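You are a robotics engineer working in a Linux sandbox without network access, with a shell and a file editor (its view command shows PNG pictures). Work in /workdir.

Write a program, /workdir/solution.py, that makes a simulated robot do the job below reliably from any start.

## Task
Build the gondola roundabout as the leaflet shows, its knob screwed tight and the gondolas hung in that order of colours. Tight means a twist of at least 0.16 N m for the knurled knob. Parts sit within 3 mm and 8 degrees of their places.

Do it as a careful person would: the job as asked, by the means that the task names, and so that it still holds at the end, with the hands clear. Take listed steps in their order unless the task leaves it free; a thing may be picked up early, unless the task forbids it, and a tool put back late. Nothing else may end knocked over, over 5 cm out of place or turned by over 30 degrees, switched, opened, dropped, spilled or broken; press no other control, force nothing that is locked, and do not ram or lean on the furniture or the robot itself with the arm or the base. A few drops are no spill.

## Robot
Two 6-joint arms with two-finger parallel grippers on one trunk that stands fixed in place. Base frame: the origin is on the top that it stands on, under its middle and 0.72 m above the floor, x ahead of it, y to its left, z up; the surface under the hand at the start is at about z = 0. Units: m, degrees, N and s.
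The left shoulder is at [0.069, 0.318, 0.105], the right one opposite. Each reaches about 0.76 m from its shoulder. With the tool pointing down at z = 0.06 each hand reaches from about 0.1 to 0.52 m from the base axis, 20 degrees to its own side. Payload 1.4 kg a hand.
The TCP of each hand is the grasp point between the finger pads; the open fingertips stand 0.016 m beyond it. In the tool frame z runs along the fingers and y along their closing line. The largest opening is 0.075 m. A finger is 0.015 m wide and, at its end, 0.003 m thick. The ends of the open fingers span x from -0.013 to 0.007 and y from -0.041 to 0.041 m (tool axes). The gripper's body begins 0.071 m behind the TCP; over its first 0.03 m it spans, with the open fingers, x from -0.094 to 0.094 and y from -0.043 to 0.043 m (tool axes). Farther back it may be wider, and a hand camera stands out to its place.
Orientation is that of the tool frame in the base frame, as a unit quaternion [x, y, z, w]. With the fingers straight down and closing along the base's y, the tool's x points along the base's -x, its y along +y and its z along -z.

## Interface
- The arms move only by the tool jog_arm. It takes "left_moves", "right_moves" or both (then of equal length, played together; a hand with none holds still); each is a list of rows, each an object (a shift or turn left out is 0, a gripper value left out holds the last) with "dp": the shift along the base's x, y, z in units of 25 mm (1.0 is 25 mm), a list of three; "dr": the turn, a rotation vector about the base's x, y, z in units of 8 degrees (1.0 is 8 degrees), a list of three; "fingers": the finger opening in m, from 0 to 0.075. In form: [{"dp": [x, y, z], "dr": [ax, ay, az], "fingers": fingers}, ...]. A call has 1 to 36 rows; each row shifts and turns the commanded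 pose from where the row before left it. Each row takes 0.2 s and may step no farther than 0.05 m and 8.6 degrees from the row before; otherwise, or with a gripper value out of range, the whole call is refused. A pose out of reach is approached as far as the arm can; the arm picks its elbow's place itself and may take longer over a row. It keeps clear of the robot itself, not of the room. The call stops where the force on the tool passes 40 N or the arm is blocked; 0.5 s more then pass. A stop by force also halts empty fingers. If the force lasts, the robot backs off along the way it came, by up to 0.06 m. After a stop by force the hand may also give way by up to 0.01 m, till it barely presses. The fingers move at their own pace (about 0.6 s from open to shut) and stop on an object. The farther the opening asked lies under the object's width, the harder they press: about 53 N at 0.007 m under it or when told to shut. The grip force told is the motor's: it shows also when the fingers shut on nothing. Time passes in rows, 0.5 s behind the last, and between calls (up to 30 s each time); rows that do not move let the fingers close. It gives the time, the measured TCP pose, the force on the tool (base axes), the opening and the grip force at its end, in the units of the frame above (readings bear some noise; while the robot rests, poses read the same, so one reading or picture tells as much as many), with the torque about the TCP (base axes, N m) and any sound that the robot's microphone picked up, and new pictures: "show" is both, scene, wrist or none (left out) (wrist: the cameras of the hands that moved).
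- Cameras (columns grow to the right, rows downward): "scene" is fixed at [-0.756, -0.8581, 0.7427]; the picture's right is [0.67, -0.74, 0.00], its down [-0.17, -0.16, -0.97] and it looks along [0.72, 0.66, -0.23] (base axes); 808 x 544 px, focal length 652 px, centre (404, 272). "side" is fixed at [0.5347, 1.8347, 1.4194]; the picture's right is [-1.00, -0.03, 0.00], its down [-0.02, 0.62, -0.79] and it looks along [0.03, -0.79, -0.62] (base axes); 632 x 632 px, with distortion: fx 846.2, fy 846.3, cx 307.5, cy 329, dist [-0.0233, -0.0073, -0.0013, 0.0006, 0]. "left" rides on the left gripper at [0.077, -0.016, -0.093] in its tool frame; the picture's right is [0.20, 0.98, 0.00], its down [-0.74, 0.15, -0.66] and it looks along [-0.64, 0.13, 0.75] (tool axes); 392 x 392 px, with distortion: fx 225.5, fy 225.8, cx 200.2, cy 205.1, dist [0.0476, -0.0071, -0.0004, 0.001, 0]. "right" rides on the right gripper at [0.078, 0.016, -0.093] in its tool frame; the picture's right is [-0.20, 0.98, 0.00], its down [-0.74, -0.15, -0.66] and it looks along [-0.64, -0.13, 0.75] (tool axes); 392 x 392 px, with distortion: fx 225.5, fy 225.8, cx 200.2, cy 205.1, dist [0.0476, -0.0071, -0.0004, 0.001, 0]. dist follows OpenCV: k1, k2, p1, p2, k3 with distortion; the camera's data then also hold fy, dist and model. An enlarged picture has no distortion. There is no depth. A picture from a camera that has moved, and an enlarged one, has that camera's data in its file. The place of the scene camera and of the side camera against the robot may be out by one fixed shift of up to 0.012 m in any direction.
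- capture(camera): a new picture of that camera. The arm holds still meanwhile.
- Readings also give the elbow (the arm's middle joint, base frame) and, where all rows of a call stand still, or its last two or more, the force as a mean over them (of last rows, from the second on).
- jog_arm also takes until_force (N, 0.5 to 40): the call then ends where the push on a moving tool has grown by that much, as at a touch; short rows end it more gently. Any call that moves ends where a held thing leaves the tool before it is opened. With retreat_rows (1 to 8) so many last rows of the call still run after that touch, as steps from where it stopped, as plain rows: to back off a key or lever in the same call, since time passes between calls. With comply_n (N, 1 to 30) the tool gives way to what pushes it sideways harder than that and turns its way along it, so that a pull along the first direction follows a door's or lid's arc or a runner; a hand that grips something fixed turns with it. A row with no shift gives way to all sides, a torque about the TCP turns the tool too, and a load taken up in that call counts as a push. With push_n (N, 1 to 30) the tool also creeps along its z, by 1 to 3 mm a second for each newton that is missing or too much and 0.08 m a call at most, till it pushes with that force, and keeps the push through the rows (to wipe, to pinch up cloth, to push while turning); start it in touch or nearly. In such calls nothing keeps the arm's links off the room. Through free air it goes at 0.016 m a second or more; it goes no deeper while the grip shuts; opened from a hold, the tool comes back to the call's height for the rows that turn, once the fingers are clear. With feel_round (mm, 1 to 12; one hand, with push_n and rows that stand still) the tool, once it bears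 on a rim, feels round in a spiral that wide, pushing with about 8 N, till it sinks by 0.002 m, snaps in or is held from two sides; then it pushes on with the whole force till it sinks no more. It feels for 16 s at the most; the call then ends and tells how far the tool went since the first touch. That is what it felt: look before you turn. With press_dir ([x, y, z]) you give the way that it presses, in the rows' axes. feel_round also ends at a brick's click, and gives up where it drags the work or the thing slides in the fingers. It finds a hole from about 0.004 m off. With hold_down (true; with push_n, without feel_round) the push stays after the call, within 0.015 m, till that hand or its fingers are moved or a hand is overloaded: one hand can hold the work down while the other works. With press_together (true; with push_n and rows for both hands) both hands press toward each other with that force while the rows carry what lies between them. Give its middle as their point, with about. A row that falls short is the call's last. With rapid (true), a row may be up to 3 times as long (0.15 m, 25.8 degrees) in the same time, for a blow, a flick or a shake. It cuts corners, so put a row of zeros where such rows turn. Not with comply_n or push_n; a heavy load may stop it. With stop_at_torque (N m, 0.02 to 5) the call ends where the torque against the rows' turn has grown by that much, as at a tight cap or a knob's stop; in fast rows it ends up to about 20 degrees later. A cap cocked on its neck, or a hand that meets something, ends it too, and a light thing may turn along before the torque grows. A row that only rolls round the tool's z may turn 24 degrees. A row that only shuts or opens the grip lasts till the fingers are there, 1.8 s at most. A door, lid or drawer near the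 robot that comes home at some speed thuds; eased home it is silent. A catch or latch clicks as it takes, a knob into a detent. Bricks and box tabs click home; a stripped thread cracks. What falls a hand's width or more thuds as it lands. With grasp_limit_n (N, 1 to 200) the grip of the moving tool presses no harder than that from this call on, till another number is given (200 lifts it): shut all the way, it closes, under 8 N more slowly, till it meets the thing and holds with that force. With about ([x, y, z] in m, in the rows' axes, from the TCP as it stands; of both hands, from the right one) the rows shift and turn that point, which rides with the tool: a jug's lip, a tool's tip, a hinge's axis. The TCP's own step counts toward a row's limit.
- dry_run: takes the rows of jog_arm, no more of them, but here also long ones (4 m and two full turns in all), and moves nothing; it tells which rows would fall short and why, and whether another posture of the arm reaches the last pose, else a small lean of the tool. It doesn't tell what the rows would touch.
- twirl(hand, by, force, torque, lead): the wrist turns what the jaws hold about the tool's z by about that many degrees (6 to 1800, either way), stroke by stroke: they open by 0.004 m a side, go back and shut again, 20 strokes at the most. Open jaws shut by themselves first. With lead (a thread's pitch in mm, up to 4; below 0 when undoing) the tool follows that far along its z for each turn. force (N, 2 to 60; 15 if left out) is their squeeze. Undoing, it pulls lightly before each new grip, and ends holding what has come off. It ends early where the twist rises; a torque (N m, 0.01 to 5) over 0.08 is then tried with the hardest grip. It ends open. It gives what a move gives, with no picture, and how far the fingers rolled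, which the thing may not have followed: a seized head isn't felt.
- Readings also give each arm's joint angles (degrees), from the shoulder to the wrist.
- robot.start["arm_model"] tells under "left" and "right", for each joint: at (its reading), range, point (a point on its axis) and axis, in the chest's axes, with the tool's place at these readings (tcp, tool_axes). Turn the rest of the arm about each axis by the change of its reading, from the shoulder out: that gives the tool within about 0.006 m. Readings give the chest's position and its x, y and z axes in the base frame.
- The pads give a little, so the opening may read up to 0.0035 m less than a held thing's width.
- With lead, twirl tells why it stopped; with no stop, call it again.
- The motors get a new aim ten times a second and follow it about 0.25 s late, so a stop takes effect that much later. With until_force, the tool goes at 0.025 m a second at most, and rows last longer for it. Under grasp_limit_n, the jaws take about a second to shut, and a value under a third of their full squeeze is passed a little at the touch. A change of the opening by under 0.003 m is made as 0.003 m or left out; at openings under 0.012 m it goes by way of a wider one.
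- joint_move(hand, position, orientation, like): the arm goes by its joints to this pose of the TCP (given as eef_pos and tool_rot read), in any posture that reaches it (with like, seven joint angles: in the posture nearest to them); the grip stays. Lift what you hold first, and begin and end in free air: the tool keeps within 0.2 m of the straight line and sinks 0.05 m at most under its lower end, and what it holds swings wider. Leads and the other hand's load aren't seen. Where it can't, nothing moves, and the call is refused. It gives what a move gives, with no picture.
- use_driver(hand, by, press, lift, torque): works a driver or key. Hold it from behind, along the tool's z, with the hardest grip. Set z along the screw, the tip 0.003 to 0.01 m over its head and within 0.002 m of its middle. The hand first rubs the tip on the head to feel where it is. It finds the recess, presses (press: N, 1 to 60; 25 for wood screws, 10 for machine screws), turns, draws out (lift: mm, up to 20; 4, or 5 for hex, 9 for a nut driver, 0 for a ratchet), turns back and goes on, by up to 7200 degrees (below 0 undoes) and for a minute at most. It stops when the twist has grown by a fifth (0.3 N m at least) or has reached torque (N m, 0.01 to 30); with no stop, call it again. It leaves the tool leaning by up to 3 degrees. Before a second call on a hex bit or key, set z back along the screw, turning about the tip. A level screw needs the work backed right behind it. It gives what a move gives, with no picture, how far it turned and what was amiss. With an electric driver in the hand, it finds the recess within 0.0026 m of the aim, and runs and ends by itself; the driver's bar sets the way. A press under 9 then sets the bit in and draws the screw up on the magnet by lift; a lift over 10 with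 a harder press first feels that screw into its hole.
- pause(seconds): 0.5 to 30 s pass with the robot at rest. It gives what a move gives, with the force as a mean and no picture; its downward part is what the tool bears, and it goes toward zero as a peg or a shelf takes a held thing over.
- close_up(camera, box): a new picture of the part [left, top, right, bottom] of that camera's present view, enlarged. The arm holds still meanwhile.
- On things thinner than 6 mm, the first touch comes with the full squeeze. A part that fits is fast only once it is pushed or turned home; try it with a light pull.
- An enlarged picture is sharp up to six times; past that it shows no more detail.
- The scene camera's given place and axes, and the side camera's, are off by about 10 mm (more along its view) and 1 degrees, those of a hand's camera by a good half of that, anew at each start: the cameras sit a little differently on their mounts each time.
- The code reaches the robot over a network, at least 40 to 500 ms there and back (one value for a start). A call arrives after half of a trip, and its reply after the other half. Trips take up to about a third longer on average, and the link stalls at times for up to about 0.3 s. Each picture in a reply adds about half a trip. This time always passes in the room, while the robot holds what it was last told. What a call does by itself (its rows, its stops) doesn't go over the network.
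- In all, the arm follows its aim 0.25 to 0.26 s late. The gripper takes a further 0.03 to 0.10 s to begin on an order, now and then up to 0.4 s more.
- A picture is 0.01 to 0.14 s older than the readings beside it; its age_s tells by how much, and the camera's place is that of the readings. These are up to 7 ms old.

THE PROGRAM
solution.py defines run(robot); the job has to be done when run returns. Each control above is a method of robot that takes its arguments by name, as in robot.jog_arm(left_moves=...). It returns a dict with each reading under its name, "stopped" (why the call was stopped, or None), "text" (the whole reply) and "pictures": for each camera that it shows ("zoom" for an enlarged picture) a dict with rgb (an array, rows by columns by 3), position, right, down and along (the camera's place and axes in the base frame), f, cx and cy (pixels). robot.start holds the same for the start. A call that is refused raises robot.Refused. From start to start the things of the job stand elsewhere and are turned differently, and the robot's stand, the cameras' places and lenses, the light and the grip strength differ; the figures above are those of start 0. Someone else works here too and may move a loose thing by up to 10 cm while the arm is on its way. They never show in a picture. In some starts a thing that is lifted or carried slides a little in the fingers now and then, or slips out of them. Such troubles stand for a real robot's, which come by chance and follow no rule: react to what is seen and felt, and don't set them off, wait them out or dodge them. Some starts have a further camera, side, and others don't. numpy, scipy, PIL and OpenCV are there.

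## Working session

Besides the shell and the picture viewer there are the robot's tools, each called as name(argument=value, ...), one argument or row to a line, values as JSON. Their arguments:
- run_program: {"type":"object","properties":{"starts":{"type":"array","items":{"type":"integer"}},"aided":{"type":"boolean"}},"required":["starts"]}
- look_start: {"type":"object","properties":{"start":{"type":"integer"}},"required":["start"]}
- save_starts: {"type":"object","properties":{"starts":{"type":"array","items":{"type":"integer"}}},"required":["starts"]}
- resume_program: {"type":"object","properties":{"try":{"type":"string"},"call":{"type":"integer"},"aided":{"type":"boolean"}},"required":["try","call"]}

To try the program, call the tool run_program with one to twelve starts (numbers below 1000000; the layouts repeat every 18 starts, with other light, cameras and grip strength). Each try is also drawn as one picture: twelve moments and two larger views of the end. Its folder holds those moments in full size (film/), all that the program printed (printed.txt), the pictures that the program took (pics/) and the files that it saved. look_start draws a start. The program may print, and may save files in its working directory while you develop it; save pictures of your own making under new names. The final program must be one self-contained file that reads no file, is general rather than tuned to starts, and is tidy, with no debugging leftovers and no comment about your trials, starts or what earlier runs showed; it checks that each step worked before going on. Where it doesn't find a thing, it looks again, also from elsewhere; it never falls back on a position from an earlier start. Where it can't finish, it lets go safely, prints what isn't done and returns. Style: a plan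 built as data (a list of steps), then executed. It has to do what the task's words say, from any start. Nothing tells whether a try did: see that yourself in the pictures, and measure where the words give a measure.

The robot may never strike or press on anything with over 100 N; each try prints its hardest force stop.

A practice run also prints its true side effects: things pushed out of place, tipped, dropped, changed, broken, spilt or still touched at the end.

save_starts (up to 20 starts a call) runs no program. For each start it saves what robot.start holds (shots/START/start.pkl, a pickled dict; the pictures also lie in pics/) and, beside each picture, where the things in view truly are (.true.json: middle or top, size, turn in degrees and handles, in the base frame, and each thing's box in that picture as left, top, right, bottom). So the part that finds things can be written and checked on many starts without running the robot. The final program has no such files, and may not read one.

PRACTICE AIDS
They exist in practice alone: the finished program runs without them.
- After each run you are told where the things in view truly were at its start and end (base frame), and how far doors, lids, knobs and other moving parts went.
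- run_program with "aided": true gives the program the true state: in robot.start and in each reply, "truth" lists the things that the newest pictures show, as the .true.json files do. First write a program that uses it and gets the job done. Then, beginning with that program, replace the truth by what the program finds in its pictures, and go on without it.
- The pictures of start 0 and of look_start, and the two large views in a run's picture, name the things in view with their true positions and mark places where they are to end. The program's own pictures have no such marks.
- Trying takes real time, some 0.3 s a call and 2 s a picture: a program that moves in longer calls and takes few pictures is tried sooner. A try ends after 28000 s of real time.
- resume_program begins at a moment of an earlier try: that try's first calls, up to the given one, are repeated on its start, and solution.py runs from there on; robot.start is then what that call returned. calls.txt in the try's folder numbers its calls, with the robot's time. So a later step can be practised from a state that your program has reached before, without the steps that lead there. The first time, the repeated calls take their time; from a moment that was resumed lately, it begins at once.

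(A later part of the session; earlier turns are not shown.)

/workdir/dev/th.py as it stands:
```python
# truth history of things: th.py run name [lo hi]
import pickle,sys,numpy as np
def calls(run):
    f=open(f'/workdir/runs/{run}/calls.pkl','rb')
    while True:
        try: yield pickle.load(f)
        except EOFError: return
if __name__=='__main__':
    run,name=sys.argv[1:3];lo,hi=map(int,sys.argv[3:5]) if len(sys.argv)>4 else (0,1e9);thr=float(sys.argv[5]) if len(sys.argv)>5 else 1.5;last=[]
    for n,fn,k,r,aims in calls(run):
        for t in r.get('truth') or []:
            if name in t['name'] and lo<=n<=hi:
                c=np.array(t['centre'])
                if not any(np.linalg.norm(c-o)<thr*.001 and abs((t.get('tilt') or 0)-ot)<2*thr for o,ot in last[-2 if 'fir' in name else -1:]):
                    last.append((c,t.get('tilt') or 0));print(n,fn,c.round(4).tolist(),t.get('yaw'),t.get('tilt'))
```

```bash
cd /workdir; grep -a "leaflet" runs/038_start*/log.txt | cut -c1-220; sed -n '/long sleeve.*height=73/,/short sleeve.*height=109/p' runs/038_start22/log.txt | grep -av "regain\|TRUTH" | cut -c1-175 | head -60
```

```text
runs/038_start22/log.txt:[47 t124 c5] leaflet 0.61 0.774 [193.64, -112.0, -8.65] mm [-0.01, 0.02, -0.88] deg [0.82, 1.73, 0.35] mm [-0.01, 0.02, -0.88] deg
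runs/038_start22/log.txt:[134 t362 c13] leaflet 0.797 0.759 [193.76, -106.25, -7.44] mm [0.02, -0.01, -0.64] deg [-0.38, 3.32, 0.65] mm [0.02, -0.01, -0.64] deg
runs/038_start29/log.txt:[50 t109 c5] leaflet 0.565 0.77 [195.54, 33.56, -7.3] mm [0.04, -0.04, -0.2] deg [2.32, 0.99, 1.69] mm [0.04, -0.04, -0.2] deg
runs/038_start29/log.txt:[143 t330 c15] leaflet 0.716 0.728 [195.7, 35.42, -8.05] mm [0.04, -0.02, -0.54] deg [-1.48, 2.52, 0.73] mm [0.04, -0.02, -0.54] deg
runs/038_start35/log.txt:[47 t111 c5] leaflet 0.702 0.756 [195.45, -99.88, -7.48] mm [0.02, -0.03, -0.11] deg [-3.15, 0.81, 1.52] mm [0.02, -0.03, -0.11] deg
runs/038_start35/log.txt:[142 t340 c15] leaflet 0.893 0.75 [195.92, -99.43, -8.04] mm [0.02, 0.0, -0.22] deg [1.07, -1.08, 0.37] mm [0.02, 0.0, -0.22] deg
runs/038_start39/log.txt:[49 t111 c5] leaflet 0.375 0.826 [196.02, -102.15, -9.76] mm [-0.01, 0.03, -0.21] deg [-1.04, -0.26, -0.76] mm [-0.01, 0.03, -0.21] deg
runs/038_start39/log.txt:[98 t232 c10] leaflet 0.565 0.805 [192.87, -97.66, -10.01] mm [-0.04, -0.03, -0.73] deg [0.53, -2.25, -1.01] mm [-0.04, -0.03, -0.73] deg
runs/038_start39/log.txt:[189 t451 c19] leaflet 0.829 0.792 [190.02, -102.6, -7.95] mm [0.1, -0.02, 0.07] deg [-1.46, 2.07, 0.55] mm [0.1, -0.02, 0.07] deg
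[377 t857 c49] ===== SlideOnMast(name='long sleeve', height=73, yaw=0) 0
[377 t857 c50] carry long sleeve left grip 0 tilt -36 cost 6.514 2.965 (array([0.315, 0.142, 0.151]), array([0.006, 0.   , 1.   ]))
[382 t867 c50] sight long sleeve 0.686 0.686 1.0 1.373 [-0.06, 0.13, -0.16] mm [-0.42, 0.35, 0.0] deg
[383 t870 c50] down [1.98, -0.13, -0.05] mm [0.05, -0.71, 0.15] deg 0.035
[384 t872 c50] gripped 0.022 0.024 50.3 [1.01, 0.09, -0.69] mm [-0.14, -0.27, 0.22] deg
[393 t892 c50] measure [(0.73, 0.16), (0.59, 0.41)] [2.5, -2.44, -0.67] mm [0.53, 0.28, -1.44] deg [[-2.4, 1.9, -0.8], [2.6, -2.7, -0.6]] [ 0.  0. -0.]
[393 t892 c50]   miss [ 3.426 -0.218 12.13 ] 1.967
[398 t899 c51] measure [(0.56, 0.46)] [2.08, 0.54, 0.04] mm [0.03, -0.09, -1.4] deg [[0.0, 0.0, -0.0], [2.1, 0.4, -0.3]] [ 0.  0. -0.]
[398 t899 c51]   miss [1.89  0.436 0.327] 1.682
[402 t904 c51] measure [(0.55, 0.48)] [0.19, 1.0, -0.17] mm [0.05, 0.17, 1.02] deg [[0.0, -0.0, 0.0], [0.6, 1.0, -0.1]] [ 0.  0. -0.]
[402 t904 c51]   miss [0.343 1.169 0.624] 1.039
[405 t907 c51] measure [(0.54, 0.48)] [0.38, 0.86, 0.05] mm [-0.05, -0.02, 0.27] deg [[0.0, -0.0, 0.0], [0.3, 0.7, -0.0]] [ 0.  0. -0.]
[405 t907 c51]   miss [0.62  1.038 0.901] 0.814
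[408 t910 c51] measure [(0.58, 0.47)] [0.82, -0.41, -0.05] mm [-0.1, 0.04, -0.87] deg [[0.0, -0.0, 0.0], [0.8, -0.3, -0.1]] [ 0.  0. -0.]
[408 t910 c51]   miss [ 0.732 -0.678  1.728] 1.802
[413 t916 c51] measure [(0.58, 0.49)] [-0.21, 0.09, -0.02] mm [0.08, -0.07, 0.81] deg [[-0.0, 0.0, 0.0], [-0.4, 0.1, 0.1]] [ 0.  0. -0.]
[413 t916 c51]   miss [-0.118  0.504  1.081] 0.989
[416 t920 c51] measure [(0.61, 0.58)] [-0.04, 0.13, 0.09] mm [-0.03, -0.07, -0.89] deg [[0.0, -0.0, 0.0], [-0.1, 0.1, 0.0]] [ 0.  0. -0.]
[416 t920 c51] entered [-0.32  -0.43  -1.386] [0.42, 0.87, 2.85] [0.04, 0.03, 0.03]
[419 t923 c51] measure [(0.59, 0.6)] [0.73, 1.84, -0.24] mm [0.03, 0.14, 0.79] deg [[-0.0, -0.0, 0.0], [0.9, 1.8, -0.1]] [ 0.  0. -0.]
[419 t923 c51] entered [ 1.522 -0.311 -1.628] [0.16, 1.21, 3.52] [0.05, 0.02, 0.01]
[419 t923 c51] RETRY the long sleeve does not go in
[424 t932 c52] measure [(0.55, 0.2), (0.38, 0.56)] [2.35, -3.79, -6.57] mm [0.68, 0.25, -0.28] deg [[2.8, 0.6, -0.3], [3.5, -4.2, -0.8]] [ 0. -0.  0.]
[424 t932 c52]   miss [ 3.282 -0.923  5.265] 2.561
[427 t936 c52] measure [(0.38, 0.63)] [1.85, -0.42, 0.51] mm [-0.12, -0.25, 0.27] deg [[0.0, 0.2, -1.3], [1.6, 0.1, -0.2]] [-0. -0.  0.]
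[427 t936 c52]   miss [ 2.01  -0.348 -0.265] 0.349
[430 t938 c52] measure [(0.46, 0.54)] [2.36, 0.2, 1.81] mm [-0.04, 0.01, -0.83] deg [[-0.0, 0.0, -0.0], [1.7, -0.1, -0.3]] [-0. -0.  0.]
[430 t938 c52]   miss [2.454 0.102 0.95 ] 0.962
[433 t942 c52] measure [(0.61, 0.56)] [2.26, 0.09, 1.83] mm [-0.46, -0.04, 0.38] deg [[0.0, -0.0, 0.0], [2.1, 0.1, -0.3]] [-0. -0.  0.]
[433 t942 c52]   miss [2.458 0.289 3.158] 0.988
[438 t948 c52] measure [(0.57, 0.55)] [2.3, 0.01, 0.31] mm [-0.1, 0.01, 0.62] deg [[-0.0, 0.0, -0.0], [2.2, 0.1, -0.3]] [-0. -0.  0.]
[438 t948 c52]   miss [2.564 0.11  0.688] 0.532
[444 t956 c52] measure [(0.56, 0.61)] [1.33, 0.03, -0.46] mm [0.02, -0.02, -0.17] deg [[0.0, -0.0, 0.0], [1.3, -0.0, -0.2]] [-0. -0.  0.]
[444 t956 c52]   miss [ 1.658  0.284 -1.638] 0.826
[448 t960 c52] measure [(0.53, 0.62)] [1.98, 0.2, -0.22] mm [-0.05, -0.04, -0.43] deg [[-0.0, -0.0, 0.0], [1.7, 0.2, -0.3]] [-0. -0.  0.]
[448 t960 c52]   miss [ 1.84   0.607 -1.065] 1.373
[451 t963 c52] measure [(0.61, 0.62)] [1.84, 0.45, -0.52] mm [0.02, 0.1, -0.38] deg [[0.0, 0.0, 0.0], [2.1, 0.3, -0.4]] [-0. -0.  0.]
[451 t963 c52]   miss [ 1.557  0.405 -0.838] 1.982
[454 t966 c52] measure [(0.55, 0.62)] [2.19, 0.06, -0.64] mm [0.04, -0.06, 0.66] deg [[-0.0, 0.0, -0.1], [2.3, 0.2, -0.4]] [-0. -0.  0.]
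[454 t966 c52]   miss [ 1.932 -0.083 -0.677] 1.628
[458 t971 c53] measure [(0.55, 0.56)] [2.14, 0.27, 0.13] mm [0.04, -0.04, 0.23] deg [[0.0, -0.0, 0.0], [2.0, 0.2, -0.3]] [-0. -0.  0.]
[458 t971 c53]   miss [2.141 0.305 0.242] 1.669
[462 t978 c53] RETRY the long sleeve could not be lined up
[467 t985 c53] measure [(0.56, 0.52), (0.43, 0.55)] [-0.58, 0.25, -0.89] mm [0.08, 0.22, -0.1] deg [[-1.3, -0.1, -0.1], [-0.3, -0.0, 0.0]] [-0. -0.  0.]
[467 t985 c53]   miss [-0.34   2.092 10.112] 1.826
[473 t994 c53] measure [(0.53, 0.57)] [1.67, 0.14, 0.59] mm [-0.09, -0.17, -0.45] deg [[-0.0, 0.0, -0.0], [1.5, 0.2, -0.2]] [-0. -0.  0.]
[473 t994 c53]   miss [2.007 0.049 0.194] 0.892
[477 t998 c53] measure [(0.57, 0.54)] [2.15, 0.08, 1.24] mm [0.12, -0.28, 0.16] deg [[0.0, 0.0, -0.0], [2.1, 0.2, -0.3]] [-0. -0.  0.]
[477 t998 c53]   miss [2.178 0.376 1.44 ] 0.52
[481 t1003 c54] measure [(0.43, 0.56), (0.43, 0.56)] [2.35, 0.71, 0.6] mm [0.11, -0.18, 1.59] deg [[0.0, -0.0, 0.0], [2.1, 0.5, -0.3]] [-0. -0.  0.]
[481 t1003 c54]   miss [2.406 0.635 1.443] 1.164
[484 t1006 c54] measure [(0.42, 0.57)] [2.56, 0.28, 0.76] mm [0.22, -0.46, -1.47] deg [[-0.0, -0.0, 0.0], [2.5, 0.3, -0.4]] [-0. -0.  0.]
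[484 t1006 c54]   miss [2.313 0.486 1.559] 1.424
[490 t1014 c54] measure [(0.38, 0.57)] [2.7, 0.35, 0.53] mm [0.09, -0.19, -0.69] deg [[-0.0, 0.0, -0.0], [2.4, 0.4, -0.4]] [-0. -0.  0.]
[490 t1014 c54]   miss [2.562 0.679 1.432] 1.966
[494 t1018 c54] measure [(0.4, 0.71)] [1.84, 0.16, -1.77] mm [-0.1, 0.14, -0.93] deg [[-0.0, -0.0, 0.0], [2.3, 0.2, -0.4]] [-0. -0.  0.]
[494 t1018 c54]   miss [ 1.662  0.458 -3.237] 1.352
[499 t1025 c54] measure [(0.39, 0.63)] [2.13, 0.46, -1.02] mm [-0.19, 0.36, 0.51] deg [[-0.0, 0.0, -0.0], [2.1, 0.5, -0.3]] [-0. -0.  0.]
[499 t1025 c54]   miss [ 2.012  0.516 -1.351] 0.738
[502 t1028 c54] measure [(0.48, 0.63)] [1.63, 0.63, -1.16] mm [-0.09, 0.37, 2.22] deg [[-0.0, 0.0, -0.0], [1.6, 0.7, -0.2]] [-0. -0.  0.]
```

```bash
cd /workdir/dev; cat t24.py | head -30; ls ../runs/038_start22 | grep "k04[0-9][0-9]_meas" | tr '\n' ' '; python th.py 038_start22 "long" 380 520 0.8 | head -50
```

```text
# t24.py pkl... : draw sight / measure pickles
from lib import *
ims=[]
for p in sys.argv[1:]:
    p=glob.glob('/workdir/runs/'+p+'*.pkl');p=[x for x in p if 'step' not in x][0];o=load(p);name=p.split('/')[-1][:-4].split('_',2)[2].replace('_',' ').rstrip(' 12');sh=KINDS[name].shape
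    if 'sight' in p:
        v,pose,f=o;ims.append(draw(v,[(sh,f)],1))
    else:
        views,tool,lit,mark,(found,beside,vs)=o
        for v in vs: ims.append(draw(v,[(sh,found.pose),(mark.shape,beside.pose)],1,300))
S=int(os.environ.get('S',480));ims=[cv2.resize(i,(S,S),interpolation=cv2.INTER_AREA) for i in ims];W=int(os.environ.get('W',3))
while len(ims)%W and len(ims)>W: ims.append(ims[0]*0)
cv2.imwrite('m.png',np.vstack([np.hstack(ims[i:i+W]) for i in range(0,len(ims),W)])[...,::-1])
k0402_measure_long_sleeve.pkl k0405_measure_long_sleeve.pkl k0408_measure_long_sleeve.pkl k0413_measure_long_sleeve.pkl k0416_measure_long_sleeve.pkl k0419_measure_long_sleeve.pkl k0424_measure_long_sleeve.pkl k0427_measure_long_sleeve.pkl k0430_measure_long_sleeve.pkl k0433_measure_long_sleeve.pkl k0438_measure_long_sleeve.pkl k0444_measure_long_sleeve.pkl k0448_measure_long_sleeve.pkl k0451_measure_long_sleeve.pkl k0454_measure_long_sleeve.pkl k0458_measure_long_sleeve.pkl k0467_measure_long_sleeve.pkl k0473_measure_long_sleeve.pkl k0477_measure_long_sleeve.pkl k0481_measure_long_sleeve.pkl k0484_measure_long_sleeve.pkl k0490_measure_long_sleeve.pkl k0494_measure_long_sleeve.pkl k0499_measure_long_sleeve.pkl 380 jog_arm [0.093, 0.438, 0.018] -13.0 0
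384 jog_arm [0.092, 0.438, 0.018] -13.0 0
385 jog_arm [0.091, 0.437, 0.056] -13.0 0
386 joint_move [0.091, 0.437, 0.057] -13.0 0
387 jog_arm [0.147, 0.417, 0.068] -4.0 15
388 jog_arm [0.301, 0.198, 0.244] 81.0 35
389 jog_arm [0.31, 0.148, 0.223] 100.0 1
390 joint_move [0.31, 0.147, 0.223] 100.0 1
394 jog_arm [0.306, 0.147, 0.209] 101.0 1
395 jog_arm [0.305, 0.146, 0.212] 101.0 0
396 jog_arm [0.305, 0.147, 0.211] 101.0 0
400 jog_arm [0.304, 0.146, 0.211] 102.0 1
403 jog_arm [0.304, 0.145, 0.212] 102.0 1
406 jog_arm [0.303, 0.145, 0.212] 101.0 1
409 jog_arm [0.303, 0.146, 0.211] 102.0 1
410 jog_arm [0.302, 0.146, 0.211] 102.0 1
411 jog_arm [0.302, 0.145, 0.212] 102.0 1
414 jog_arm [0.302, 0.144, 0.205] 102.0 1
417 jog_arm [0.303, 0.143, 0.205] 101.0 2
420 jog_arm [0.303, 0.146, 0.223] 101.0 1
421 joint_move [0.303, 0.147, 0.223] 101.0 1
425 jog_arm [0.299, 0.147, 0.216] 102.0 0
428 jog_arm [0.298, 0.147, 0.216] 102.0 1
431 jog_arm [0.295, 0.147, 0.216] 102.0 1
434 jog_arm [0.294, 0.147, 0.214] 103.0 0
435 jog_arm [0.294, 0.148, 0.214] 103.0 0
439 jog_arm [0.292, 0.148, 0.213] 103.0 1
440 jog_arm [0.291, 0.148, 0.213] 102.0 1
441 jog_arm [0.29, 0.147, 0.213] 102.0 1
442 jog_arm [0.291, 0.147, 0.212] 102.0 1
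445 jog_arm [0.291, 0.147, 0.213] 102.0 1
446 jog_arm [0.29, 0.147, 0.212] 102.0 1
449 jog_arm [0.288, 0.147, 0.213] 102.0 2
452 jog_arm [0.286, 0.147, 0.214] 102.0 2
455 jog_arm [0.285, 0.147, 0.214] 101.0 2
456 jog_arm [0.284, 0.147, 0.215] 101.0 2
459 jog_arm [0.282, 0.146, 0.215] 101.0 2
460 jog_arm [0.282, 0.146, 0.216] 101.0 2
461 jog_arm [0.282, 0.147, 0.215] 101.0 2
463 jog_arm [0.282, 0.148, 0.225] 101.0 1
468 jog_arm [0.284, 0.148, 0.214] 102.0 0
469 jog_arm [0.283, 0.146, 0.217] 102.0 1
470 jog_arm [0.282, 0.146, 0.214] 102.0 1
471 jog_arm [0.283, 0.146, 0.215] 102.0 1
474 jog_arm [0.281, 0.146, 0.215] 102.0 1
478 jog_arm [0.279, 0.146, 0.214] 102.0 1
482 jog_arm [0.276, 0.145, 0.214] 101.0 1
485 jog_arm [0.273, 0.146, 0.213] 101.0 2
486 jog_arm [0.274, 0.145, 0.213] 101.0 2
491 jog_arm [0.272, 0.145, 0.212] 103.0 2
```

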